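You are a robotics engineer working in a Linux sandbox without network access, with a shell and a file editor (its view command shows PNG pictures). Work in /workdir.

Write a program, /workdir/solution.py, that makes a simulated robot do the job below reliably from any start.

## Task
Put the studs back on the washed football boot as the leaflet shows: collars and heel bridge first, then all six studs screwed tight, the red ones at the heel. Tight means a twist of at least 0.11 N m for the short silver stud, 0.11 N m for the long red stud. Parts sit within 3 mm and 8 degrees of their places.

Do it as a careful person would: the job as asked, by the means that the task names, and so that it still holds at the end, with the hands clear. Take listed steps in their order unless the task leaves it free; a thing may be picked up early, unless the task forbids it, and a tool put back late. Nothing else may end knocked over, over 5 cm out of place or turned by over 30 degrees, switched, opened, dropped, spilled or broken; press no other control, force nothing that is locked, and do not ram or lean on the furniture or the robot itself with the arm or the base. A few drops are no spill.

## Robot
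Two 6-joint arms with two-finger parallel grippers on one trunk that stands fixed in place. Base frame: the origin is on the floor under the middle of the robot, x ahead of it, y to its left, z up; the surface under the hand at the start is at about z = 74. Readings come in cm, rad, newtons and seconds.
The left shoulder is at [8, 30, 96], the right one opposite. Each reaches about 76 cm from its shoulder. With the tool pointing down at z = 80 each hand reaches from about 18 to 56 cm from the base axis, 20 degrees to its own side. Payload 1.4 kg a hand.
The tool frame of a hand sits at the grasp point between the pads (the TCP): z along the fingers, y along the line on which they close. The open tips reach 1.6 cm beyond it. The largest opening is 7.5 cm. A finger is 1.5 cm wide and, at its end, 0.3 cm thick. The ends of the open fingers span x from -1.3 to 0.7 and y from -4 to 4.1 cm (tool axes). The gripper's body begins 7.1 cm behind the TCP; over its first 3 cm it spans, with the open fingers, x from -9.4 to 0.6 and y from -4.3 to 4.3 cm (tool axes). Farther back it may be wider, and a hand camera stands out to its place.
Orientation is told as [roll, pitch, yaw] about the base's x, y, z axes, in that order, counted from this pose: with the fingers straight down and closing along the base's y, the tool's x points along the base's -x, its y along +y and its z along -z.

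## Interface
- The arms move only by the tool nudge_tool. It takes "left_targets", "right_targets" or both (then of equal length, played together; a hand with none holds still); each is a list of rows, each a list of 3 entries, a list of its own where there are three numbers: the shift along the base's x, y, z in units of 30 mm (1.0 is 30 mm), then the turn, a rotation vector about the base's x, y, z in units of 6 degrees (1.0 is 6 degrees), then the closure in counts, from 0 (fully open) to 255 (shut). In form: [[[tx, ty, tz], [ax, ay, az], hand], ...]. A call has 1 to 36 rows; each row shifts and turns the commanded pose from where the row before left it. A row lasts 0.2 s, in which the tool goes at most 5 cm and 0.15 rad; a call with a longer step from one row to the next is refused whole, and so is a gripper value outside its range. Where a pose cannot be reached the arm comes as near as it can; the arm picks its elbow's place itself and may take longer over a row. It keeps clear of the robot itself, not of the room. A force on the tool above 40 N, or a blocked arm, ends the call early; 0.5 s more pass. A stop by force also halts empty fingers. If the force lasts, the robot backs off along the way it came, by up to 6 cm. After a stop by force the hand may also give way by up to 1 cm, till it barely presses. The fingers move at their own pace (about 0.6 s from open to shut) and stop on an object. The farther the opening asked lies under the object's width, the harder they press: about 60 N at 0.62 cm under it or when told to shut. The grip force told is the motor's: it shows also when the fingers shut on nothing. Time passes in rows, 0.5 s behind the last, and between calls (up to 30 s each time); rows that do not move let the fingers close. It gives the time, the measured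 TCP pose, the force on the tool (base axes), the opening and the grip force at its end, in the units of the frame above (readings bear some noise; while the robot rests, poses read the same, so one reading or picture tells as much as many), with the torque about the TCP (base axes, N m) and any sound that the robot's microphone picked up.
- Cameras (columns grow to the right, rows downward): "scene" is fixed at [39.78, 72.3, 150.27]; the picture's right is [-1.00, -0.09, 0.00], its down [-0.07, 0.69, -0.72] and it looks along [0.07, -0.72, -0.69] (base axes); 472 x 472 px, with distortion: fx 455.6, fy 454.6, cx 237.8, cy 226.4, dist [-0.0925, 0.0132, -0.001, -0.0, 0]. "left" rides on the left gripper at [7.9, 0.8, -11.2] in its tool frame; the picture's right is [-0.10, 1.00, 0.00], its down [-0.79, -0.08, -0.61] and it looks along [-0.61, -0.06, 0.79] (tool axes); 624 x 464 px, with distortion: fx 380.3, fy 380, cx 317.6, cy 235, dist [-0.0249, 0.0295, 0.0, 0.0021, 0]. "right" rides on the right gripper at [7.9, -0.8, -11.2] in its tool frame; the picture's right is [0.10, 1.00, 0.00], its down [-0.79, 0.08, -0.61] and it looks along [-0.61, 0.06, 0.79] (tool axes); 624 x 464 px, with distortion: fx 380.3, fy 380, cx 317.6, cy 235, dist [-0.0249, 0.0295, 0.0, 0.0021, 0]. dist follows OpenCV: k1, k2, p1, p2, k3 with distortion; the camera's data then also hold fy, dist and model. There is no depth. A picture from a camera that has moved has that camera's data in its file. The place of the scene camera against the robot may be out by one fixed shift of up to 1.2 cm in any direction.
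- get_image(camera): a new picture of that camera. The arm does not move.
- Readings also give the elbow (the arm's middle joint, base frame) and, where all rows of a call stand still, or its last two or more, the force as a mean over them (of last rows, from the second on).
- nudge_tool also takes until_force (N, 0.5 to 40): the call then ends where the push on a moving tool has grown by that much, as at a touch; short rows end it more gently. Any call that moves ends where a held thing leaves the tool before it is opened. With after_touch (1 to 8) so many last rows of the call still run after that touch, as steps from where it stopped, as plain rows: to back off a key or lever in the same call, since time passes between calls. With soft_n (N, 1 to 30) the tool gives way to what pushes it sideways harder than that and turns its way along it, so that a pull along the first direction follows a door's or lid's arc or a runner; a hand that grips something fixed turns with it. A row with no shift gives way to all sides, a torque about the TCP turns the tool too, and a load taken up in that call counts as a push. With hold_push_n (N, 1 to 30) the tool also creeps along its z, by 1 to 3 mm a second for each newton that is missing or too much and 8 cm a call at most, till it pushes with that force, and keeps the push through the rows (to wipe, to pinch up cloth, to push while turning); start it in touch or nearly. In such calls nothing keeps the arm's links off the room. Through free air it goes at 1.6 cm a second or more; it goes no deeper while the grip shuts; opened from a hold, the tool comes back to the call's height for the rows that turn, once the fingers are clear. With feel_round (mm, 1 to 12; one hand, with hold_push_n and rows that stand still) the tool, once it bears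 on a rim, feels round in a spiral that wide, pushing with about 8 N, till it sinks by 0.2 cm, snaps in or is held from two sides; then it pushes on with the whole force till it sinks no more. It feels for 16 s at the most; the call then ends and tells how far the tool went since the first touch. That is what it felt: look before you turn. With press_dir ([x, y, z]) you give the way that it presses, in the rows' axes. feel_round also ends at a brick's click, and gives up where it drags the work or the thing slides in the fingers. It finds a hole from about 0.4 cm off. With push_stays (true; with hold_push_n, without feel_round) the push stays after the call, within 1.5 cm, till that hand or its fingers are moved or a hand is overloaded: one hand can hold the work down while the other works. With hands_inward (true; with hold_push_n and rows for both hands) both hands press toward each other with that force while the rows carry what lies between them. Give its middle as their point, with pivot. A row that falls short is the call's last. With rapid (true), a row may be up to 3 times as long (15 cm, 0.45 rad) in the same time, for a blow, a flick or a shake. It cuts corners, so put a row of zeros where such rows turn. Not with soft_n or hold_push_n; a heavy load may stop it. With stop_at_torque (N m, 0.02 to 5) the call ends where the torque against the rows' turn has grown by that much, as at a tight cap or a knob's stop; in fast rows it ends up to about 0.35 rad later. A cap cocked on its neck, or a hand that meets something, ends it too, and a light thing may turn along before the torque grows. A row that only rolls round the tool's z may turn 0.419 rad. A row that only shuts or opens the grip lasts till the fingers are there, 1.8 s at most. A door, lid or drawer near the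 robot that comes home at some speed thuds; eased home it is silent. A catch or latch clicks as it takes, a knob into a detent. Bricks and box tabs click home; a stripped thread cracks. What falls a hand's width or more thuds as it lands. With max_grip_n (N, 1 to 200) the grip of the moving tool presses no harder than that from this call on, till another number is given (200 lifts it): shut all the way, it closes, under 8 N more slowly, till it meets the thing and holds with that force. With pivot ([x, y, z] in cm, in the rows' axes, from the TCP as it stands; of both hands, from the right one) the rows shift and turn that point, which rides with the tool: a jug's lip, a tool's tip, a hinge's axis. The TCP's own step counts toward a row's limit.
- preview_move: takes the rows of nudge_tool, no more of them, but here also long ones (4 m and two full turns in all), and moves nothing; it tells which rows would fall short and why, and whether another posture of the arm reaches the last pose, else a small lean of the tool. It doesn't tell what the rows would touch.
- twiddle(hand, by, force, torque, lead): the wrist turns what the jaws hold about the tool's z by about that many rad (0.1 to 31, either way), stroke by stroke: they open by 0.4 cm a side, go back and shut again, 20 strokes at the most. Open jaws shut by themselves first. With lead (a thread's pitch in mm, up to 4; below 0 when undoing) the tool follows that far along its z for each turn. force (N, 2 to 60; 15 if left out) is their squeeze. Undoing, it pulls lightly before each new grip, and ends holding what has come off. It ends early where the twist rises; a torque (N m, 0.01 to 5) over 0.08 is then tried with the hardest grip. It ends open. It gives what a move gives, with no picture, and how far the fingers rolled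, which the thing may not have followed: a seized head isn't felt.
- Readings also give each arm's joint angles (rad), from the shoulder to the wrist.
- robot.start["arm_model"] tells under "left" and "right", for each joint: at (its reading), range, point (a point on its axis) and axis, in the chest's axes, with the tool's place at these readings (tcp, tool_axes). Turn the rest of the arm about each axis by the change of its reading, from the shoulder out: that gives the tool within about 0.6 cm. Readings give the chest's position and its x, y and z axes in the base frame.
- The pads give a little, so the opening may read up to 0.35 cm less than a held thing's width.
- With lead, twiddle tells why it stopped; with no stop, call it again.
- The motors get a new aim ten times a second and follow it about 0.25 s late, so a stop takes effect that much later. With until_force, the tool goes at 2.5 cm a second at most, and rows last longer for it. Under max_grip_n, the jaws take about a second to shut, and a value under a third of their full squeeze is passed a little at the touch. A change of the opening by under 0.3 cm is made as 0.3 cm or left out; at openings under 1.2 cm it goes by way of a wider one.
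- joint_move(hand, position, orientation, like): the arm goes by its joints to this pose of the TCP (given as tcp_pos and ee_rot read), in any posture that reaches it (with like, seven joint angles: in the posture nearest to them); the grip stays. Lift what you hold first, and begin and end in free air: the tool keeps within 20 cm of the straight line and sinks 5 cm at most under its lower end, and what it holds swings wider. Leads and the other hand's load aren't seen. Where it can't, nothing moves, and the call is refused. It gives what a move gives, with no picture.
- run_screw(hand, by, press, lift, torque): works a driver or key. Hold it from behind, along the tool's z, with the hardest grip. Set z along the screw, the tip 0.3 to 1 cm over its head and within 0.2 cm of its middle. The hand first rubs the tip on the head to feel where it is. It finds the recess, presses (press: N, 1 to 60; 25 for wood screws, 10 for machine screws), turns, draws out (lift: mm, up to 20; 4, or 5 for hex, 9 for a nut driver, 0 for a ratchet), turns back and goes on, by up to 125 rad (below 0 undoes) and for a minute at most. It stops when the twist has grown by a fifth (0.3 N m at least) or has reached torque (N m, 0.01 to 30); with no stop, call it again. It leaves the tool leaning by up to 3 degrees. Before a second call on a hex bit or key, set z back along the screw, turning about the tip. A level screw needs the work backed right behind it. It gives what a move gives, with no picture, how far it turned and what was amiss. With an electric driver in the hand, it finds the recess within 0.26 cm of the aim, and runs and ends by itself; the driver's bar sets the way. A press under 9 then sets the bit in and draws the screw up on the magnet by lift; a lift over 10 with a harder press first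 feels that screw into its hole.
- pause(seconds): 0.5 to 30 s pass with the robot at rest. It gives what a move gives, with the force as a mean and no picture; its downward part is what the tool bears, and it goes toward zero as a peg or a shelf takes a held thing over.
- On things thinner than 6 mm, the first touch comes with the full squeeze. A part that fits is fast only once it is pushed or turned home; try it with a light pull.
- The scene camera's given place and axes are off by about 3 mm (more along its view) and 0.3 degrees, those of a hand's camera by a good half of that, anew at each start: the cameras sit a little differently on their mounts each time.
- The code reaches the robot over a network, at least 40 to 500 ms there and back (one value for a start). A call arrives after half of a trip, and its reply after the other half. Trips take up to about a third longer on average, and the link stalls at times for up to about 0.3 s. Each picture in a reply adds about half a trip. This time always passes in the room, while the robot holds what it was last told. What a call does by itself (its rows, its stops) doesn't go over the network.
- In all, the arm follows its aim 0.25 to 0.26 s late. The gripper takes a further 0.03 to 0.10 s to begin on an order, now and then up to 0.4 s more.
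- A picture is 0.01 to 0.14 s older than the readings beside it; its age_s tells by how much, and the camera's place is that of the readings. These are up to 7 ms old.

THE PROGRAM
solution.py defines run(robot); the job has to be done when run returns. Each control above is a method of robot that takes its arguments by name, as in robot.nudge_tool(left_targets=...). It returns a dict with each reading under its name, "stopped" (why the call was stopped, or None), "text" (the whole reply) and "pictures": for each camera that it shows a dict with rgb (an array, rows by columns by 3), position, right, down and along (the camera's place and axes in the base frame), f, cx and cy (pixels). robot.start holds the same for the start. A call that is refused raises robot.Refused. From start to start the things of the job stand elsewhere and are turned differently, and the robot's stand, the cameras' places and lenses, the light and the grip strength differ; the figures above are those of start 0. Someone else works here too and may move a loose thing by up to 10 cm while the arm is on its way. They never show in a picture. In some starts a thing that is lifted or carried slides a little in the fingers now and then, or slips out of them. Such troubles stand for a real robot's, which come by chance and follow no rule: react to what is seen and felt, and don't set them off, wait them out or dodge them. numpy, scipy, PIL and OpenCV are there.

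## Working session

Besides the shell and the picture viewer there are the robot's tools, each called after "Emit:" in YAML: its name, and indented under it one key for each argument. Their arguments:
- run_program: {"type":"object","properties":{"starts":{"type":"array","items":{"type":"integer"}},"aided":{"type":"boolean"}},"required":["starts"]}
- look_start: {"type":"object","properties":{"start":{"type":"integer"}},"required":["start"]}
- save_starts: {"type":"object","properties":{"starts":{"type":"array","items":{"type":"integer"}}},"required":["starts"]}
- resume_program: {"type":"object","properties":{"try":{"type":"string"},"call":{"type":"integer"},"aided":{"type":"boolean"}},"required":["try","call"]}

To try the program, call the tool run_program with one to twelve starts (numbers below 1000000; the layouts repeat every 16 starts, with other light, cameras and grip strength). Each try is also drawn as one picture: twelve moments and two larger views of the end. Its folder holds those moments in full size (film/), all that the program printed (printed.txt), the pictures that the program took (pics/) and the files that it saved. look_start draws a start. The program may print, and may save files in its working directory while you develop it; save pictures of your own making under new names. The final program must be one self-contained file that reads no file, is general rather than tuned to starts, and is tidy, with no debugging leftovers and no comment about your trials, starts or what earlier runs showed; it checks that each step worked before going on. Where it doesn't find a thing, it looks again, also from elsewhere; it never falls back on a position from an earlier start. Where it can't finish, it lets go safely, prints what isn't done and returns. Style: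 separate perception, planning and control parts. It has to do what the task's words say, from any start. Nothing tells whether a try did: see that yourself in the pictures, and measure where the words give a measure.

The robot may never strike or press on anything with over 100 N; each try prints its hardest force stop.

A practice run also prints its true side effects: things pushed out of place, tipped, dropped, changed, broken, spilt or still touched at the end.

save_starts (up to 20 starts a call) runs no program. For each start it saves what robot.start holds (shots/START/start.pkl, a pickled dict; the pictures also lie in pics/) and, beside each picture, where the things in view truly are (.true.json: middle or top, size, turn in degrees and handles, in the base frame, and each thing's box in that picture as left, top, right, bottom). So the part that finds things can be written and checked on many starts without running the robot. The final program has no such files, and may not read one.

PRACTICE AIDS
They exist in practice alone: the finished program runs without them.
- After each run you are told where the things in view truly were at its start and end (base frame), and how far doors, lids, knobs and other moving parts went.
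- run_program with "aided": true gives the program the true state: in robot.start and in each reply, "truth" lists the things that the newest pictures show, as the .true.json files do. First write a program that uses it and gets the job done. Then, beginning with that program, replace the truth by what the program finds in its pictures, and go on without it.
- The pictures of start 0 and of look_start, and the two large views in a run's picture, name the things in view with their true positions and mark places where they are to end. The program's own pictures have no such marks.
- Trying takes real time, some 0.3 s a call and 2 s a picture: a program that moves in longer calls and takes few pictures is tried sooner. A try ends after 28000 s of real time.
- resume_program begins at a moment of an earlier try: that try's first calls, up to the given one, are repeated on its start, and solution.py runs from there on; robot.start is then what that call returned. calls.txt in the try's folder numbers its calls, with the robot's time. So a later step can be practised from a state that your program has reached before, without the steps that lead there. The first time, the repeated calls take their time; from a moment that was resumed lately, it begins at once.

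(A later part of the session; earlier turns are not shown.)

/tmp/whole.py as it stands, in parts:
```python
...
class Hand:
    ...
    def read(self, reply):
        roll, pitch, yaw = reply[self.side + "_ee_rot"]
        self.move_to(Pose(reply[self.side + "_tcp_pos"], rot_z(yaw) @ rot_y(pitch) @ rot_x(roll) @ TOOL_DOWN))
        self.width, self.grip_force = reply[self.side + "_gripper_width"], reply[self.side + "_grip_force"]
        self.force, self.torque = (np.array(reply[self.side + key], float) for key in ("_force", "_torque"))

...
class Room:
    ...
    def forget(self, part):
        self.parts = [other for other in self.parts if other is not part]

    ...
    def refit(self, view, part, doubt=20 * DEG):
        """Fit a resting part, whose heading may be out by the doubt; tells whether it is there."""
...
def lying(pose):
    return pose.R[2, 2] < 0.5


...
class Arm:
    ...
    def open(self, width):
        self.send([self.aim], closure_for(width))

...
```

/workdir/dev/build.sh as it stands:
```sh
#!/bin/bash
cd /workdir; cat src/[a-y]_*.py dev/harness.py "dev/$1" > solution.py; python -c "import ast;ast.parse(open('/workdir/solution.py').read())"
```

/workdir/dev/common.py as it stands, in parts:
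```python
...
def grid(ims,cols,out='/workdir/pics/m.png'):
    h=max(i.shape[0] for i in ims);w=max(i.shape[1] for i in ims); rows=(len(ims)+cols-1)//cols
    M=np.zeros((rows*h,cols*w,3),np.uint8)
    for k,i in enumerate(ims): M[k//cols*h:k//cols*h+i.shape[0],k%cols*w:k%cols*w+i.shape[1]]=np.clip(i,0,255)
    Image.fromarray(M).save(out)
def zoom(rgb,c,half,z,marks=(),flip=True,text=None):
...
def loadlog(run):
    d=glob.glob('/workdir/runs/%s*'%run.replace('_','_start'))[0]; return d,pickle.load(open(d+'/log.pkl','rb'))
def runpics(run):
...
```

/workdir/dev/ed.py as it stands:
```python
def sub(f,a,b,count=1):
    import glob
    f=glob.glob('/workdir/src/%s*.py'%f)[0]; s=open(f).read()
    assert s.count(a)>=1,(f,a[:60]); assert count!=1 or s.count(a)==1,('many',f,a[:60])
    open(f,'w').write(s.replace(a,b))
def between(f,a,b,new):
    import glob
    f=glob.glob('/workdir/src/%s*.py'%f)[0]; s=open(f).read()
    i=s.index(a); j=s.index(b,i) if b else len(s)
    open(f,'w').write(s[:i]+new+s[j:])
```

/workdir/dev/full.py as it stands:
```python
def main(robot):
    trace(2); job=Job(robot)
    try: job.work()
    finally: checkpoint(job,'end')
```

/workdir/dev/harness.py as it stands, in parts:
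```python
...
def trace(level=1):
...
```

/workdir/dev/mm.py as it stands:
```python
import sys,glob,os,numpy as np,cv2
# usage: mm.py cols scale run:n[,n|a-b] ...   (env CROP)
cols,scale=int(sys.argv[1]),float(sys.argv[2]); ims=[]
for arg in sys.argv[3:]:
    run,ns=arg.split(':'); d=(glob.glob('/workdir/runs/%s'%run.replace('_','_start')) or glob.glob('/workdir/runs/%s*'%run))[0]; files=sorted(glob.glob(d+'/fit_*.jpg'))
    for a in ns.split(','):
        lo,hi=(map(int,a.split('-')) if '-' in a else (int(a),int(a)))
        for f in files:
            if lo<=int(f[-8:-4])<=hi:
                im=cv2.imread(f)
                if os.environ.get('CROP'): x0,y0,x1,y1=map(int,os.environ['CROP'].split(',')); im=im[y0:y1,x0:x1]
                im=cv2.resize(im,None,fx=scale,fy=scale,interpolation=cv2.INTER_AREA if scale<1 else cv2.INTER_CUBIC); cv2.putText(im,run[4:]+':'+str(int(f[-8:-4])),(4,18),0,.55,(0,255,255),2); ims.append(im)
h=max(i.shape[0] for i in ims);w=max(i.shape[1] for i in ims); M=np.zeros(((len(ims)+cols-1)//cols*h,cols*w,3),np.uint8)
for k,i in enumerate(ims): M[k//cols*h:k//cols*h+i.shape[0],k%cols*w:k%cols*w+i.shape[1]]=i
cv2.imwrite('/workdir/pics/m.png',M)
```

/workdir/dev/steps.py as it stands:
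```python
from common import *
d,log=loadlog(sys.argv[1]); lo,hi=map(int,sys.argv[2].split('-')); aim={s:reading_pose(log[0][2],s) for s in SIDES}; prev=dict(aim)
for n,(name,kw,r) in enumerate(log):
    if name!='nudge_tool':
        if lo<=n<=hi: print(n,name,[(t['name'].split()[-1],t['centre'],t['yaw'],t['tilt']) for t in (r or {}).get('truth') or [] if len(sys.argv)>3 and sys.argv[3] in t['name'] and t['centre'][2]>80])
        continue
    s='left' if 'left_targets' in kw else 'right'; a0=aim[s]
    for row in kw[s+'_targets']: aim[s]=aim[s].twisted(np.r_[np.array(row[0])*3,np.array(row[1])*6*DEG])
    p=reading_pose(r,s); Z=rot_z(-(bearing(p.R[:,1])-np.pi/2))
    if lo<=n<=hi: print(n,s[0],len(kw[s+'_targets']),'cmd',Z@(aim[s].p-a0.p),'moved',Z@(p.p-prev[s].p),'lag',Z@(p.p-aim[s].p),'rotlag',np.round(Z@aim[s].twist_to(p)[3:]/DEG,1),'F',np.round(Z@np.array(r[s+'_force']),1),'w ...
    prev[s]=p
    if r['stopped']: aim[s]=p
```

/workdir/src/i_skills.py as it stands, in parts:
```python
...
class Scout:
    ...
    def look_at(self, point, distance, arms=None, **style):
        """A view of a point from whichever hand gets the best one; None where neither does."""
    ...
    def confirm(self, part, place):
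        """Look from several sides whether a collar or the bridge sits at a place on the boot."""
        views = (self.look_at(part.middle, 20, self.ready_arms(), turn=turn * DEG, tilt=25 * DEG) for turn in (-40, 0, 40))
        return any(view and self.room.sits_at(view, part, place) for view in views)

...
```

```bash
cd /workdir/dev; grep -B12 -A14 "STOP" ../runs/044_start254/trace.txt | grep -B12 -A14 "STOP.*[fF]orce\|STOP.*40" | cut -c1-220; python mm.py 2 1 044_254:707-707 044_254:762-762
```

```text
252  agree 0.81
261 lowered [ 0.02  0.01 -0.11] l p [51.71  3.86 92.38] lag [-0.02 -0.03  0.81] F [ 1.7 -1.9  4.3] w 1.46
262  fit co1.00 | co0.96 | co0.86
262  agree 0.81
266 catches True l p [52.1   3.99 92.59] lag [ 0.08 -0.06 -1.83] F [-3.8 -0.2 -7.9] w 1.46
269 started ([52.4, 3.0, 90.8], -115.0, 0)
269 sweep left 0.93 [ 40.    30.22 -89.78]
269 sweep right 0.90 [ 58.    96.17 -23.83]
269  route l 1 [52.03  4.29 95.56] y-90 t40
271  fit co1.00 | co1.00
273  fit co1.00 | co1.00 | co1.00 | br0.80 | co0.84
276  fit co1.00 | co1.00 | co0.97 | br0.56 | co1.00
287  STOP stopped in row 1 (left hand): the force on the tool passed its limit a l p [51.59  3.41 92.13] lag [0. 0. 0.] F [-0.2  0.7 -0.2] w 1.44
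307  fit co0.86 | co0.88 | co0.76 | br0.58 | co1.00
330  shut l p [51.38  3.39 91.74] lag [-0.03  0.05 -0.27] F [-9.5  9.1 -0.4] w 1.92
332  fit co0.91 | co0.85 | co0.86 | br0.72 | co0.97
338  fit co0.94 | co0.84 | co0.81 | br0.66 | co0.97
373  fit co0.94 | co0.72 | co0.89 | br0.63 | co1.00
382 tight ([52.4, 3.0, 90.3], -124.0, 0) strokes 19 -0.1 -0.1 +0.0 +0.2 +0.0 -0.0 +0.0 -0.1 +0.1 +0.1 -0.0 +0.0 +0.1 -0.1 -0.0 -0.1 +0.2 -0.0 -0.1 :: 1.28 |355 z+0.2 1.28 1.28 1.28 1.28 1.28 1.28 1.28 |364 z-0.0 1.28 1.2
382 CHECKPOINT Step(kind='silver stud', socket=array([  2.9, -12.8,   0. ])) t=598
382 choose 0.95 right silver stud [45.96 -4.84 76.  ] grip [46.56 -5.3  77.78] y-217 t45 to [52.37  9.64 90.77]
382  route l 1 [ 17.47  46.38 100.  ] y55 t4
383  route r 1 [37.95 -9.84 88.18] y31 t20
385  fit wo1.00
385  fit wo1.00 | re1.00 | re0.85
385  refit True silver stud [45.89 -4.72 76.  ] h-218
385 choose 0.95 right silver stud [45.89 -4.72 76.  ] grip [46.49 -5.18 77.78] y-218 t45 to [52.34  9.73 90.76]
```

View /workdir/pics/m.png

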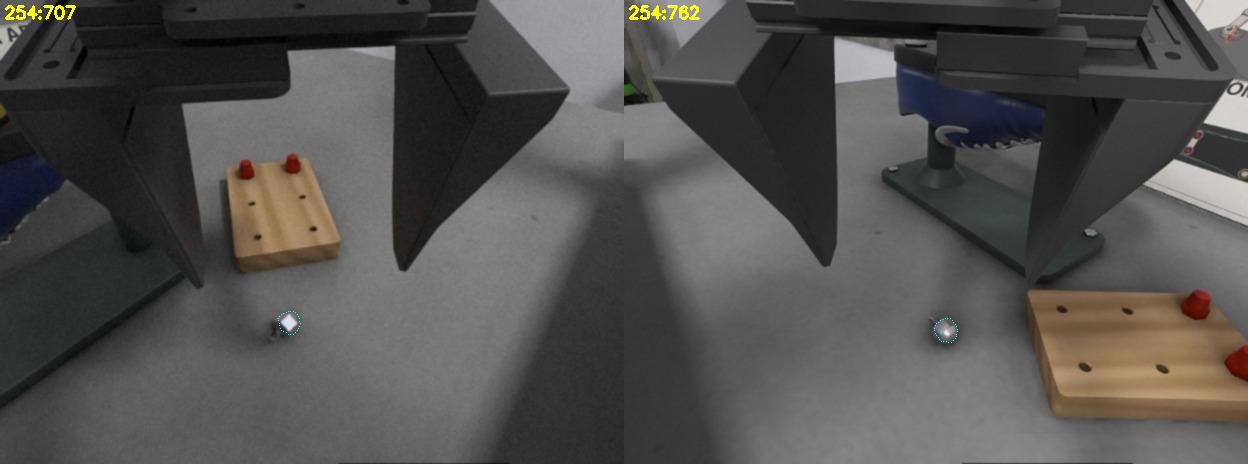

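```bash
cd /workdir/dev; python steps.py 044_254 276-296 | cut -c1-330; python steps.py 044_254 326-334 | cut -c1-200; python - <<'EOF'
from common import *
d,log=loadlog('044_254'); print(log[287][2]['text'][:900])
EOF
```

```text
276 get_image []
277 l 3 cmd [ 0.01  0.06 -0.81] moved [-0.   -0.01 -0.87] lag [-0.12  0.24  0.01] rotlag [ 0.5  0.2 -0.1] F [-0.5  3.5 -0.2] w 2.88 
278 l 1 cmd [0. 0. 0.] moved [ 0.06  0.08 -0.05] lag [-0.07  0.32 -0.04] rotlag [ 0.4  0.  -0.2] F [ 1.2 -3.3  1.3] w 1.46 
279 l 16 cmd [-1.48  0.64  0.27] moved [-1.22  0.85  0.29] lag [ 0.01  0.01 -0.02] rotlag [ 0.9 -0.3  0.6] F [ 2.9 10.   0.8] w 1.46 
280 l 1 cmd [-0. -0.  0.] moved [ 0.02 -0.05  0.25] lag [ 0.03 -0.04  0.23] rotlag [ 0.7 -0.3  0.3] F [0.6 0.  0.7] w 2.86 
281 l 16 cmd [-1.29 -0.62 -0.45] moved [-1.3  -0.47 -0.43] lag [-0.06  0.15  0.25] rotlag [ 0.1 -0.1  0.1] F [-2.8 11.  -2. ] w 2.86 
282 l 1 cmd [-0.06 -0.22 -0.06] moved [-0.08 -0.25 -0.12] lag [-0.08  0.12  0.18] rotlag [ 0.1 -0.2  0.1] F [ 3.1 -8.4  1.7] w 2.86 
283 l 1 cmd [0. 0. 0.] moved [-0.03  0.04 -0.05] lag [-0.11  0.16  0.13] rotlag [ 0.4 -0.2  0.2] F [-0.7  4.3 -0.6] w 1.44 
284 l 16 cmd [-1.38  0.74  0.46] moved [-1.27  0.99  0.25] lag [ 0.03  0.07 -0.07] rotlag [ 0.7 -0.4  0.5] F [ -2.2 -11.7  -2.7] w 1.28 
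285 l 1 cmd [ 0.  0. -0.] moved [ 0.03 -0.19  0.29] lag [ 0.06 -0.12  0.22] rotlag [ 0.5 -0.2  0.1] F [ 0.4 -1.5 -0.3] w 2.88 
286 l 16 cmd [-1.3  -0.75 -0.44] moved [-1.21 -0.55 -0.51] lag [-0.04  0.2   0.15] rotlag [-0.3 -0.4 -0.1] F [ 2.1 -8.6  2.1] w 2.88 
287 l 1 cmd [0. 0. 0.] moved [ 0.09 -0.11  0.13] lag [0.05 0.1  0.28] rotlag [-0.4 -0.6  0. ] F [ 0.2  0.7 -0.2] w 1.44 stopped in row 1 (left hand): the force on the tool passed its limit at 40 N (the readings are from after the stop); the commanded pose is now the measured one
288 l 1 cmd [0. 0. 0.] moved [-0.01  0.02 -0.01] lag [-0.01  0.02 -0.01] rotlag [ 0.1  0.1 -0. ] F [ 0.2  0.9 -0.3] w 1.3 
289 l 16 cmd [-1.19  0.76  0.16] moved [-0.96  0.75  0.16] lag [ 0.22 -0.02 -0.01] rotlag [ 0.2  0.2 -0.1] F [ 0.1 -2.7 -1.8] w 1.28 
290 l 1 cmd [ 0. -0. -0.] moved [-0.14  0.02 -0.11] lag [ 0.08 -0.01 -0.12] rotlag [-0.1 -0.   0.1] F [0.3 1.3 0.3] w 2.88 
291 l 16 cmd [-1.33 -0.83 -0.38] moved [-1.15 -0.74 -0.17] lag [0.13 0.03 0.09] rotlag [-0.2  0.   0.2] F [  2.6 -10.7   2. ] w 2.88 
292 l 1 cmd [-0.19  0.11  0.09] moved [-0.31  0.14 -0.45] lag [ 0.01  0.06 -0.45] rotlag [0.2 0.3 0.1] F [ 2.7 -8.9  2.4] w 2.88 
293 l 2 cmd [0.37 0.12 0.53] moved [0.33 0.04 0.79] lag [-0.03 -0.02 -0.19] rotlag [ 0.1  0.2 -0. ] F [ 1.8 -8.   0.3] w 2.88 
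294 l 1 cmd [ 0.03  0.06 -0.17] moved [-0.01  0.03 -0.21] lag [-0.07 -0.05 -0.23] rotlag [ 0.4  0.3 -0.1] F [ 0.  -2.1  0.1] w 2.88 
295 l 1 cmd [0. 0. 0.] moved [-0.07  0.07  0.18] lag [-0.15  0.02 -0.05] rotlag [ 0.2  0.4 -0.2] F [-3.5 11.4  0. ] w 1.28 
296 l 16 cmd [-1.02  0.7  -0.06] moved [-0.98  0.78  0.17] lag [ 0.1  -0.06  0.19] rotlag [0.2 0.2 0.3] F [ -3.2 -13.    0.7] w 1.28 
326 l 1 cmd [0. 0. 0.] moved [-0.01  0.07 -0.04] lag [ 0.09 -0.01  0.05] rotlag [ 0.4  0.  -0. ] F [-0.9  3.2  0.2] w 1.28 
327 l 16 cmd [-1.27  0.86  0.31] moved [-1.13  0.79  0.26] lag [0.11 0.01 0.  ] rotlag [0.5 0.1 0.3] F [-0.8 -5.1 -3.3] w 1.28 
328 l 1 cmd [0. 0. 0.] moved [-0.14 -0.1  -0.36] lag [-0.03 -0.09 -0.36] rotlag [-0.2  0.1  0.1] F [-2.2 -8.9 -3.1] w 2.88 
329 l 16 cmd [-1.42 -0.64 -0.3 ] moved [-1.19 -0.72  0.16] lag [ 0.17 -0.01  0.1 ] rotlag [-0.2 -0.   0. ] F [ 3.5 -8.3  2.5] w 2.88 
330 l 1 cmd [0. 0. 0.] moved [-0.17  0.07 -0.37] lag [ 0.    0.06 -0.27] rotlag [0.3 0.3 0.1] F [-4.  12.5 -0.4] w 1.92 
331 l 1 cmd [0. 0. 0.] moved [ 0.   -0.06 -0.1 ] lag [ 0.   -0.   -0.37] rotlag [ 0.4 -0.1  0.2] F [ 0.7 -2.8  0.9] w 2.92 
332 get_image []
333 l 2 cmd [0.39 0.13 0.41] moved [0.32 0.03 0.52] lag [-0.06 -0.1  -0.26] rotlag [0.  0.2 0.1] F [-2.2  4.9 -3.2] w 2.92 
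334 l 1 cmd [0. 0. 0.] moved [0.06 0.08 0.03] lag [-0.   -0.02 -0.23] rotlag [0.3 0.2 0.1] F [-0.9  2.2 -0.2] w 1.28 
time_s: 392.3
left_tcp_pos: [51.66, 1.92, 92.43]
left_ee_rot: [-0.063, -0.718, 0.538]
left_force: [-0.2, 0.7, -0.2]
left_mean force: [-0.61, 0.67, 0.58]
left_torque: [0.01, 0.01, 0.0]
left_gripper_width: 1.44
left_grip_force: 0.3
left_joint angles: [0.677, 0.845, 0.0, 0.92, 1.014, 2.206, 1.07]
left_elbow: [22.9, 16.4, 113.49]
right_tcp_pos: [17.09, -46.51, 99.69]
right_ee_rot: [-0.054, -0.068, -0.93]
right_force: [0.2, -1.0, 0.4]
right_mean force: [0.22, -0.1, 0.07]
right_torque: [0.01, 0.02, -0.04]
right_gripper_width: 7.5
right_grip_force: 0.0
right_joint angles: [-0.934, -0.173, 0.0, 1.906, 1.34, 1.625, -0.003]
right_elbow: [4.5, -28.0, 122.01]
left joints allow a turn about the tool's z of: [3.142, -0.873]
chest position: [-0.02, 0.0, 96.0]
chest axes: [[1.0, 0.0, 0.0], [0.0, 1.0, 0.0], [0.0, 0.0, 1.0]]
stops so far: 1, the hardest at 40 N
stopped in row 1 (left hand): the force on t
```

```bash
cd /workdir/dev; grep -v "  fit" ../runs/044_start237/trace.txt | awk '$1>=205 && $1<=372' | cut -c1-200
```

```text
205  shut r p [ 47.61 -27.11  77.81] lag [ 0.07  0.03 -0.05] F [-3.3 -0.5  0.1] w 1.43
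206 took 1.43 [-0.05  0.   -0.05]
206  route r 2 [ 57.64 -11.92  96.35] y20 t33
209  agree 0.62
212  agree 0.72
225 lowered [-0.05  0.07 -0.19] r p [ 57.47 -11.9   92.51] lag [0.19 0.04 0.84] F [2.2 1.1 3.1] w 1.27
226  agree 0.12
231 catches False r p [ 57.25 -11.53  93.69] lag [-0.05  0.14 -0.31] F [2.2 1.7 1.1] w 1.27
241 lowered [-0.06 -0.02 -0.13] r p [ 57.47 -12.    92.56] lag [0.04 0.17 0.81] F [2.9 1.  2.6] w 1.27
242  agree 0.23
244 lowered [-0.01  0.1  -0.1 ] r p [ 57.45 -11.88  92.58] lag [0.07 0.27 1.  ] F [2.2 0.9 4.5] w 1.27
245  agree 0.15
250 catches False r p [ 57.22 -11.89  93.57] lag [-0.17  0.08 -0.39] F [0.8 0.9 0.3] w 1.28
262 lowered [-0.02  0.13 -0.16] r p [ 57.42 -11.86  92.51] lag [0.23 0.02 0.86] F [4.9 1.9 5.1] w 1.28
263  agree 0.29
265 lowered [-0.01  0.07 -0.06] r p [ 57.44 -11.92  92.6 ] lag [0.29 0.05 1.09] F [1.7 0.7 4.5] w 1.28
266  agree 0.22
271 catches False r p [ 57.08 -11.53  93.67] lag [-0.18  0.15 -0.26] F [-5.3 -1.  -1.5] w 1.28
281 lowered [-0.02 -0.04 -0.12] r p [ 57.45 -12.02  92.55] lag [0.04 0.19 0.88] F [0.8 0.3 4.1] w 1.28
282  agree 0.24
284 lowered [ 0.04  0.16 -0.07] r p [ 57.43 -11.83  92.58] lag [0.13 0.23 1.1 ] F [1.5 0.4 4.2] w 1.28
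285  agree 0.12
290 catches False r p [ 57.34 -11.93  93.66] lag [-0.08  0.05 -0.26] F [ 3.1  1.4 -0.9] w 1.28
290 MISHAP the thread of the silver stud does not catch  
291  route r 2 [ 33.62 -14.22  80.31] y30 t33
294  agree 0.17
297  agree 0.19
306 lowered [ 0.79  0.08 -0.33] r p [ 34.26 -13.75  76.59] lag [0.81 0.56 0.76] F [-1.1 -1.9  4.9] w 1.28
309  route r 1 [ 17.47 -46.38 100.  ] y-55 t4
311 study [55.41  6.97 89.34] leaf 0.99 [ 46.9  -25.03  74.  ] [('sil', 42, -25), ('sil', 46, -23), ('red', 50, -21), ('red', 52, -25), ('sil', 44, -29), ('sil', 35, -13)]
311 CHECKPOINT Step(kind='silver stud', socket=array([  2.5, -18.8,   0. ])) t=424
311 choose 1.00 right silver stud [ 43.74 -28.98  76.  ] grip [ 43.34 -29.17  77.89] y24 t33 to [ 57.88 -11.84  90.84]
311  route r 1 [ 41.61 -24.95  89.29] y7 t10
313  refit True silver stud [ 43.76 -28.97  76.  ] h24
313 choose 1.00 right silver stud [ 43.76 -28.97  76.  ] grip [ 43.35 -29.16  77.89] y24 t33 to [ 57.9  -11.83  90.84]
313  route r 1 [ 43.32 -29.01  81.39] y4 t33
315  refit True silver stud [ 43.76 -28.95  76.  ] h24
318  refit True silver stud [ 43.77 -28.94  76.  ] h24
323  shut r p [ 43.29 -28.96  77.86] lag [-0.09  0.09 -0.01] F [-1.   0.5  0. ] w 1.3
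324 took 1.3 [-0.05 -0.    0.  ]
324  route r 2 [ 57.45 -11.99  96.28] y20 t33
327  agree 0.19
330  agree 0.84
340 lowered [-0.02  0.03 -0.1 ] r p [ 57.36 -12.    92.5 ] lag [0.02 0.26 0.84] F [1.2 0.7 3.1] w 1.28
341  agree 0.78
345 catches True r p [ 57.46 -11.72  92.6 ] lag [-0.06  0.16 -1.86] F [-3.8 -2.8 -8.2] w 1.28
348 started ([57.4, -12.0, 90.8], -90.0, 0)
348 sweep left 0.32 [ 58.    -8.88 -68.88]
348 sweep right 0.92 [ 46.   79.3 -40.7]
348  route r 1 [ 57.28 -11.32  95.57] y-41 t46
```

```bash
cd /workdir/dev; python steps.py 044_237 205-250 silver | cut -c1-200; python - <<'EOF'
from common import *
ims=[]
P={n:p for c,p,l,n in runpics('044_237')}
for n in (209,212,226,242,245,263,294,297):
    f='/workdir/runs/044_start237/fit_%04d.jpg'%n
    rgb=np.array(Image.open(f)); ims.append(zoom(rgb,np.array([275,265]),60,3,flip=False,text=str(n)))
grid(ims,4)
EOF
```

```text
205 r 1 cmd [0. 0. 0.] moved [-0.02  0.1   0.03] lag [ 0.08  0.02 -0.05] rotlag [-0.3 -0.   0.1] F [-3.3 -0.2  0.1] w 1.43 
206 r 5 cmd [-0.  -0.   2.5] moved [-0.3   0.07  2.27] lag [-0.22  0.09 -0.28] rotlag [-0.2  0.1  0. ] F [ 3.5  0.6 -1.6] w 1.43 
207 r 11 cmd [ 8.77  5.56 24.28] moved [ 8.95  5.44 24.76] lag [-0.    0.02  0.2 ] rotlag [-0.1 -0.4 -0.2] F [ 7.4 -1.   3.8] w 1.43 
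208 r 8 cmd [ 6.19  4.76 -8.  ] moved [ 6.13  4.73 -8.14] lag [-0.07 -0.01  0.06] rotlag [0.1 0.1 0.1] F [ 6.8 -1.2  1.8] w 1.43 
209 get_image [('stud', [57.4, -12.1, 94.8], 3.0, 1)]
210 r 4 cmd [-0.09  0.1  -2.41] moved [-0.04  0.05 -2.75] lag [-0.02 -0.06 -0.28] rotlag [0.3 0.6 0.2] F [ 2.5 -0.5  1.1] w 1.43 
211 r 2 cmd [0.03 0.04 0.35] moved [0.05 0.12 0.16] lag [ 0.    0.02 -0.48] rotlag [-0.   0.6  0.3] F [ 1.5 -0.3 -0.3] w 1.43 
212 get_image [('stud', [57.3, -11.9, 92.2], 4.0, 1)]
213 r 2 cmd [-0.11 -0.4  -0.22] moved [-0.1  -0.15 -0.04] lag [ 0.01  0.27 -0.29] rotlag [-0.   0.5  0.3] F [-10.7  -0.   -2.6] w 1.43 
214 r 1 cmd [ 0.04 -0.24 -0.18] moved [ 0.15 -0.31  0.03] lag [ 0.11  0.19 -0.08] rotlag [-0.1 -0.   0.1] F [ 1.2 -0.   0.3] w 1.43 
215 r 2 cmd [-0.06  0.36 -0.14] moved [-0.24  0.33 -0.34] lag [-0.07  0.16 -0.28] rotlag [0.1 0.4 0.4] F [-11.3   1.   -3.9] w 1.43 
216 r 1 cmd [0.11 0.02 0.1 ] moved [ 0.23 -0.11  0.49] lag [0.05 0.03 0.11] rotlag [ 0.1 -0.1  0.3] F [-2.  -0.4 -0.3] w 1.43 
217 r 1 cmd [-0.04  0.16 -0.23] moved [-0.04  0.08 -0.28] lag [ 0.06 -0.05  0.06] rotlag [ 0.1 -0.2  0.2] F [ 1.6 -0.3  1.1] w 1.43 
218 r 1 cmd [-0.01  0.08 -0.25] moved [ 0.    0.01 -0.09] lag [ 0.07 -0.12  0.22] rotlag [ 0.1 -0.2  0.2] F [ 0.7 -0.4  1.3] w 1.43 
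219 r 1 cmd [-0.02  0.07 -0.25] moved [-0.14  0.12 -0.48] lag [-0.04 -0.07 -0.01] rotlag [0.1 0.2 0.2] F [-7.3 -0.3 -1.4] w 1.43 
220 r 1 cmd [ 0.    0.   -0.25] moved [ 0.09 -0.01 -0.07] lag [ 0.05 -0.08  0.17] rotlag [ 0.1 -0.1  0.2] F [2.  0.1 0.1] w 1.43 
221 r 1 cmd [-0.   -0.   -0.25] moved [ 0.    0.09 -0.24] lag [0.05 0.01 0.18] rotlag [ 0.2 -0.1  0.2] F [ 1.3 -0.6  0.7] w 1.43 
222 r 1 cmd [-0.   -0.   -0.25] moved [-0.03 -0.06 -0.25] lag [ 0.02 -0.05  0.18] rotlag [-0.  -0.1  0.2] F [ 1.  -0.3  1.8] w 1.3 
223 r 1 cmd [-0.    0.   -0.25] moved [ 0.02  0.02 -0.04] lag [ 0.03 -0.03  0.39] rotlag [-0.  -0.1  0.2] F [4.1 0.2 3.3] w 1.28 
224 r 1 cmd [-0.08  0.   -0.25] moved [-0.   -0.03 -0.01] lag [ 0.11 -0.06  0.63] rotlag [ 0.  -0.6  0.2] F [ 2.7 -0.6  2.4] w 1.27 
225 r 1 cmd [-0.08  0.   -0.25] moved [ 0.    0.03 -0.04] lag [ 0.19 -0.03  0.84] rotlag [ 0.  -0.9  0.2] F [2.4 0.3 3.1] w 1.27 
226 get_image [('stud', [57.9, -11.8, 90.8], 13.0, 30)]
227 r 1 cmd [ 0.14 -0.05  0.59] moved [ 0.01 -0.04  0.05] lag [ 0.06 -0.02  0.3 ] rotlag [ 0.  -0.5  0.2] F [-6.3 -0.4 -1.3] w 1.27 
228 r 1 cmd [-0.   -0.   -0.25] moved [ 0.01  0.03 -0.01] lag [0.07 0.01 0.54] rotlag [ 0.  -0.5  0.2] F [ 1.9 -0.4  2.5] w 1.27 
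229 r 10 cmd [-0.13  0.35 -0.05] moved [-0.08  0.19 -0.12] lag [ 0.1  -0.1   0.47] rotlag [ 0.5 -0.2  0.1] F [-7.6 -8.6 -2.1] w 1.27 
230 r 3 cmd [-0.   -0.    2.47] moved [-0.16  0.02  2.22] lag [-0.07 -0.07  0.22] rotlag [ 0.5 -0.2  0.1] F [-4.7 -5.8 -2.4] w 1.27 
231 r 10 cmd [-0.16 -0.34 -0.42] moved [-0.06 -0.18 -0.95] lag [-0.    0.15 -0.31] rotlag [-0.2  0.5 -0.2] F [2.6 0.8 1.1] w 1.27 
232 r 2 cmd [ 0.1  -0.49 -0.01] moved [-0.   -0.49  0.03] lag [-0.1   0.16 -0.28] rotlag [-0.   0.2 -0.1] F [-1.6  0.6 -0.9] w 1.27 
233 r 1 cmd [ 0.07 -0.   -0.25] moved [0.1  0.12 0.09] lag [-0.07  0.28  0.06] rotlag [-0.1  0.1  0. ] F [-11.1  -0.1  -2.8] w 1.27 
234 r 1 cmd [ 0.    0.02 -0.25] moved [ 0.09 -0.17  0.06] lag [0.02 0.09 0.37] rotlag [-0.  -0.2  0. ] F [2.4 0.3 1.9] w 1.27 
235 r 1 cmd [-0.06  0.03 -0.25] moved [-0.15 -0.03 -0.64] lag [-0.07  0.02 -0.02] rotlag [-0.   0.2 -0.1] F [-7.6  0.6 -1.5] w 1.27 
236 r 1 cmd [-0.   -0.   -0.25] moved [0.13 0.09 0.03] lag [0.06 0.12 0.26] rotlag [-0.  -0.1 -0. ] F [ 1.2 -0.2  0.6] w 1.27 
237 r 1 cmd [-0.    0.   -0.25] moved [-0.04 -0.09 -0.25] lag [0.01 0.03 0.26] rotlag [-0.  -0.1 -0.1] F [4.3 0.3 1.1] w 1.27 
238 r 1 cmd [-0.    0.   -0.25] moved [-0.08  0.12 -0.34] lag [-0.07  0.14  0.17] rotlag [0.2 0.1 0.1] F [1.9 0.2 1.1] w 1.27 
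239 r 1 cmd [-0.    0.   -0.25] moved [ 0.03 -0.   -0.05] lag [-0.04  0.14  0.37] rotlag [0.2 0.1 0.1] F [ 2.9 -1.1  2.9] w 1.27 
240 r 1 cmd [-0.08  0.   -0.25] moved [-0.    0.02 -0.03] lag [0.04 0.16 0.59] rotlag [ 0.1 -0.2  0.1] F [ 2.9 -0.2  3.6] w 1.27 
241 r 1 cmd [-0.08  0.   -0.25] moved [-0.02 -0.02 -0.03] lag [0.1  0.15 0.81] rotlag [ 0.1 -0.6  0.1] F [ 3.1 -0.1  2.6] w 1.27 
242 get_image [('stud', [57.9, -11.8, 90.8], 14.0, 30)]
243 r 14 cmd [-0.  0. -0.] moved [ 0.    0.03 -0.02] lag [0.1  0.18 0.79] rotlag [ 0.2 -0.6  0.2] F [2.8 0.  3.1] w 1.27 
244 r 1 cmd [-0.08  0.   -0.25] moved [-0.02  0.05 -0.04] lag [0.16 0.23 1.  ] rotlag [ 0.2 -0.9  0.2] F [2.4 0.1 4.5] w 1.27 
245 get_image [('stud', [57.9, -11.8, 90.8], 15.0, 30)]
246 r 1 cmd [0.13 0.13 0.69] moved [-0.02  0.06  0.07] lag [0.01 0.16 0.38] rotlag [ 0.2 -0.6  0.2] F [-5.2  0.8 -0.2] w 1.27 
247 r 1 cmd [ 0.    0.   -0.25] moved [ 0.01 -0.09 -0.01] lag [0.02 0.08 0.62] rotlag [ 0.2 -0.6  0.2] F [0.5 0.1 1. ] w 1.27 
248 r 10 cmd [-0.17  0.35 -0.07] moved [-0.09  0.28 -0.18] lag [ 0.04 -0.    0.5 ] rotlag [ 0.8  0.  -0.1] F [-7.5 -8.3 -2.1] w 1.27 
249 r 3 cmd [-0.   0.   2.5] moved [-0.19  0.05  2.11] lag [-0.14  0.04  0.11] rotlag [ 0.4  0.1 -0. ] F [-6.3 -7.7 -4.3] w 1.27 
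250 r 10 cmd [-0.13 -0.37 -0.44] moved [-0.18 -0.37 -0.94] lag [-0.13  0.13 -0.39] rotlag [-0.1  0.5 -0.1] F [1.1 0.6 0.3] w 1.28 
```

View /workdir/pics/m.png

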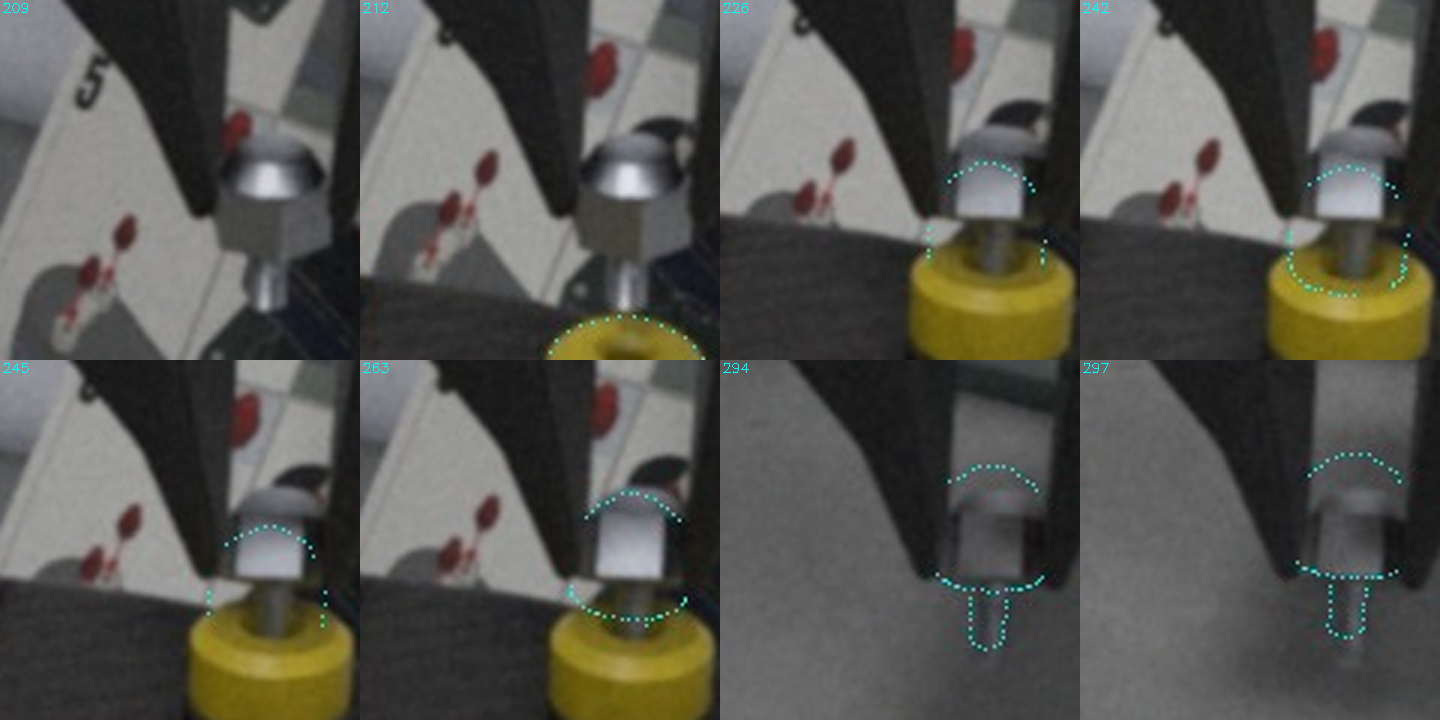

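```bash
cd /workdir/dev; cat > /tmp/tr.py <<'EOF'
import glob,re,collections
n=collections.Counter()
for f in sorted(glob.glob('/workdir/runs/0[34]*_start*/trace.txt')):
    L=open(f).read().split('\n')
    for i,l in enumerate(L):
        if ' took 1.' in l and float(l.split()[2])>1.2:
            w=float(l.split()[2]); seq=[]
            for x in L[i+1:]:
                if 'started' in x or 'CHECK' in x or 'choose' in x: end=x; break
                if 'lowered' in x or 'catches' in x: seq.append(('c' if 'catches' in x else 'l')+('F' if 'False' in x else '')+x.split()[-1])
            if not any(s[0]=='c' for s in seq): continue
            last=float(seq[-1].lstrip('clF')); key=('corner' if w>1.36 else 'flat', 'rolled' if w-last>0.08 else 'same')
            n[key]+=1
            if key[1]=='rolled' or len(seq)>2: print(f.split('/')[3],l.split()[0],w,' '.join(seq),end[:70])
print(n)
EOF
python /tmp/tr.py
```

```text
038_start101 350 1.41 l1.39 c1.3 372 started ([48.0, -12.0, 90.8], -101.0, 0)
038_start101 457 1.43 l1.3 c1.28 482 started ([48.0, 6.8, 91.1], -80.0, 0)
038_start102 280 1.47 l1.4 c1.27 301 started ([52.6, 28.6, 90.8], -125.0, 0)
038_start102 450 1.45 l1.29 c1.27 474 started ([36.2, 38.7, 91.1], -45.0, 0)
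038_start103 233 1.45 l1.4 c1.29 255 started ([52.4, -17.0, 90.8], -41.0, 0)
038_start103 267 1.43 l1.29 c1.29 288 started ([52.8, -11.0, 90.8], -41.0, 0)
038_start96 290 1.45 l1.45 l1.43 c1.28 319 started ([57.8, -6.0, 90.8], -75.0, 0)
038_start98 271 1.44 l1.29 l1.29 l1.29 l1.29 c1.29 314 started ([52.4, -7.0, 90.8], -89.0, 0)
038_start99 273 1.44 l1.28 c1.28 296 started ([48.0, -37.0, 90.8], 110.0, 0)
038_start99 311 1.42 l1.37 c1.29 340 started ([46.6, -31.0, 90.8], 179.0, 0)
038_start99 389 1.47 l1.42 c1.29 412 started ([48.0, -18.2, 91.1], -100.0, 0)
041_start208 524 1.44 l1.36 c1.29 544 started ([53.0, -12.0, 90.8], -101.0, 0)
041_start208 803 1.4 l1.29 c1.29 827 started ([57.0, 6.8, 91.1], 9.0, 0)
041_start209 828 1.45 l1.28 c1.28 852 started ([52.0, 21.8, 91.1], -11.0, 0)
041_start210 235 1.45 l1.42 c1.28 258 started ([52.4, -7.0, 90.8], -90.0, 0)
041_start210 371 1.39 l1.28 c1.28 393 started ([52.8, -1.0, 90.8], -65.0, 0)
041_start210 645 1.42 l1.28 c1.28 668 started ([46.7, -1.0, 90.8], -20.0, 0)
041_start211 495 1.43 l1.28 c1.28 519 started ([48.0, -37.0, 90.8], 109.0, 0)
041_start211 635 1.3 l1.28 l1.28 c1.28 660 started ([46.6, -31.0, 90.8], -180.0, 0)
041_start212 682 1.48 l1.44 c1.29 706 started ([46.7, -1.0, 90.8], -21.0, 0)
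041_start212 825 1.44 l1.29 c1.29 850 started ([52.0, 11.8, 91.1], 19.0, 0)
041_start213 511 1.41 l1.29 c1.27 535 started ([48.0, -12.0, 90.8], -100.0, 0)
041_start213 801 1.41 l1.29 c1.27 826 started ([52.0, 6.8, 91.1], 0.0, 0)
041_start213 946 1.43 l1.29 c1.29 968 started ([48.0, 6.8, 91.1], -80.0, 0)
041_start214 235 1.46 l1.43 c1.27 257 started ([52.6, 28.6, 90.8], -125.0, 0)
041_start214 939 1.46 l1.43 c1.27 963 started ([36.2, 38.7, 91.1], 14.0, 0)
041_start215 282 1.48 l1.4 c1.3 305 started ([52.4, -17.0, 90.8], -41.0, 0)
041_start215 840 1.44 l1.3 c1.3 860 started ([52.0, 1.8, 91.1], 0.0, 0)
041_start215 986 1.48 l1.48 c1.3 1011 started ([48.0, 1.8, 91.1], 40.0, 0)
041_start217 649 1.48 l1.43 c1.27 671 started ([51.6, 4.0, 90.8], -91.0, 0)
041_start217 788 1.45 l1.27 c1.27 817 started ([57.0, 16.8, 91.1], -11.0, 0)
041_start218 383 1.41 l1.27 c1.27 404 started ([57.8, -6.0, 90.8], -135.0, 0)
041_start218 521 1.46 l1.27 cF1.27 l1.27 l1.27 c1.27 561 started ([53.0, -12.0, 90.8], -160.0, 0)
041_start218 678 1.46 l1.29 c1.27 700 started ([51.6, -6.0, 90.8], -150.0, 0)
041_start218 822 1.46 l1.29 c1.29 844 started ([57.0, 6.8, 91.1], -50.0, 0)
041_start218 968 1.29 l1.27 l1.27 c1.27 993 started ([53.0, 6.8, 91.1], -70.0, 0)
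041_start221 212 1.43 l1.41 c1.29 236 started ([57.4, -12.0, 90.8], -26.0, 0)
041_start221 353 1.29 l1.29 l1.28 c1.28 382 started ([57.9, -6.0, 90.8], -84.0, 0)
041_start221 814 1.39 l1.28 c1.28 840 started ([57.0, 6.8, 91.1], 20.0, 0)
041_start221 967 1.41 l1.28 c1.28 995 started ([53.0, 6.8, 91.1], 4.0, 0)
041_start222 388 1.3 l1.27 l1.27 c1.27 416 started ([52.9, 9.0, 90.8], -114.0, 0)
043_start216 257 1.44 l1.41 c1.27 280 started ([52.4, -7.0, 90.8], -91.0, 0)
043_start219 205 1.44 l1.3 c1.27 225 started ([52.4, -12.0, 90.8], -99.0, 0)
043_start219 340 1.44 l1.42 c1.3 362 started ([52.9, -6.0, 90.8], -145.0, 0)
043_start219 621 1.42 l1.27 c1.27 641 started ([46.6, -6.0, 90.8], -90.0, 0)
043_start219 898 1.44 l1.42 l1.27 c1.27 922 started ([48.0, 6.8, 91.1], -80.0, 0)
043_start220 495 1.43 l1.29 c1.28 518 started ([48.0, -17.0, 90.8], -100.0, 0)
043_start220 633 1.46 l1.46 c1.28 656 started ([46.6, -11.0, 90.8], -31.0, 0)
043_start223 224 1.44 l1.27 c1.27 249 started ([52.4, -2.0, 90.8], -125.0, 0)
043_start223 768 1.45 l1.29 c1.27 793 started ([46.7, 4.0, 90.8], -65.0, 0)
043_start224 559 1.47 l1.38 c1.29 580 started ([53.0, -12.0, 90.8], -101.0, 0)
043_start224 693 1.44 l1.29 c1.29 714 started ([51.6, -6.0, 90.8], -150.0, 0)
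043_start224 835 1.44 l1.29 c1.29 860 started ([57.0, 6.8, 91.1], -54.0, 0)
043_start224 988 1.41 l1.29 c1.29 1016 started ([53.0, 6.8, 91.1], 20.0, 0)
043_start225 866 1.46 l1.4 c1.27 891 started ([52.0, 21.8, 91.1], -11.0, 0)
043_start226 660 1.44 l1.41 c1.27 683 started ([46.7, -1.0, 90.8], -21.0, 0)
043_start227 376 1.46 l1.46 c1.29 398 started ([52.9, -31.0, 90.8], -61.0, 0)
043_start227 515 1.43 l1.29 c1.29 542 started ([48.0, -37.0, 90.8], 110.0, 0)
043_start227 943 1.46 l1.29 c1.29 965 started ([48.0, -18.2, 91.1], -100.0, 0)
043_start228 800 1.45 l1.28 c1.28 825 started ([52.0, 11.8, 91.1], 20.0, 0)
043_start230 668 1.47 l1.44 c1.29 690 started ([44.3, 28.7, 90.8], -67.0, 0)
043_start230 965 1.47 l1.29 c1.29 988 started ([36.2, 38.7, 91.1], -44.0, 0)
043_start238 701 1.47 l1.46 c1.29 726 started ([46.6, 9.0, 90.8], -15.0, 0)
044_start231 235 1.46 l1.3 c1.3 259 started ([52.4, -17.0, 90.8], -40.0, 0)
044_start231 379 1.42 l1.28 c1.28 402 started ([52.8, -11.0, 90.8], -40.0, 0)
044_start231 805 1.43 l1.3 c1.3 827 started ([52.0, 1.8, 91.1], -1.0, 0)
044_start231 972 1.45 l1.42 c1.3 998 started ([48.0, 1.8, 91.1], 40.0, 0)
044_start232 231 1.43 l1.4 c1.27 255 started ([52.4, -7.0, 90.8], -91.0, 0)
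044_start232 370 1.4 l1.36 c1.27 393 started ([52.8, -1.0, 90.8], -66.0, 0)
044_start232 641 1.43 l1.4 c1.27 667 started ([46.7, -1.0, 90.8], -21.0, 0)
044_start233 251 1.45 l1.28 c1.28 276 started ([57.4, -2.0, 90.8], -60.0, 0)
044_start233 527 1.45 l1.28 c1.28 551 started ([53.0, -2.0, 90.8], -130.0, 0)
044_start233 822 1.45 l1.28 c1.28 846 started ([57.0, 16.8, 91.1], -11.0, 0)
044_start234 519 1.44 l1.29 c1.29 541 started ([53.0, -12.0, 90.8], -160.0, 0)
044_start234 798 1.48 l1.29 c1.29 821 started ([57.0, 6.8, 91.1], -49.0, 0)
044_start234 979 1.29 l1.29 l1.29 c1.29 1003 started ([53.0, 6.8, 91.1], -69.0, 0)
044_start235 216 1.44 l1.39 c1.28 242 started ([52.4, -12.0, 90.8], -160.0, 0)
044_start235 358 1.46 l1.3 c1.3 381 started ([52.8, -6.0, 90.8], -90.0, 0)
044_start235 922 1.4 l1.3 l1.28 c1.28 948 started ([48.0, 6.8, 91.1], -80.0, 0)
044_start236 486 1.42 l1.28 c1.28 509 started ([48.0, -17.0, 90.8], -100.0, 0)
044_start236 623 1.46 l1.4 c1.28 648 started ([46.7, -11.0, 90.8], -30.0, 0)
044_start237 206 1.43 l1.27 cF1.27 l1.27 l1.27 cF1.28 l1.28 l1.28 cF1.28 l1.28 l1.28 cF1.28 l1.28 311 CHECKPOINT Step(kind='silver stud', socket=array([  2.5, -18.8,   
044_start239 216 1.44 l1.27 c1.27 242 started ([52.4, -2.0, 90.8], -125.0, 0)
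044_start241 735 1.48 l1.44 c1.29 761 started ([46.7, 9.0, 90.8], 45.0, 0)
044_start241 877 1.44 l1.29 c1.29 905 started ([52.0, 21.8, 91.1], -11.0, 0)
044_start245 649 1.47 l1.47 l1.47 c1.47 675 started ([46.6, -6.0, 90.8], 72.0, 0)
044_start246 264 1.48 l1.3 c1.27 286 started ([52.6, 28.6, 90.8], -126.0, 0)
044_start246 677 1.48 l1.27 c1.3 699 started ([44.3, 28.7, 90.8], -67.0, 0)
Counter({('flat', 'same'): 134, ('corner', 'rolled'): 82, ('corner', 'same'): 27})
```

```bash
cd /workdir/dev; cat > /tmp/e.py <<'EOF'
from ed import *
between('i','''        if not (part in self.room.parts and self.room.refit(view, part, np.pi)):''','''    def confirm(''','''        there = part in self.room.parts and self.room.refit(view, part, np.pi)
        closer = lying(part.pose) and self.look_at(part.middle, 18, [arm])
        if closer and self.room.refit(closer, part, np.pi) or there:
            return True
        self.room.forget(part)
        self.room.dismissed.append((part.kind, place))
        return False

''')
EOF
PYTHONPATH=.:$PYTHONPATH python /tmp/e.py; cd ..; dev/build.sh full.py; cp -r src /tmp/src_045
```

```text
(no output)
```

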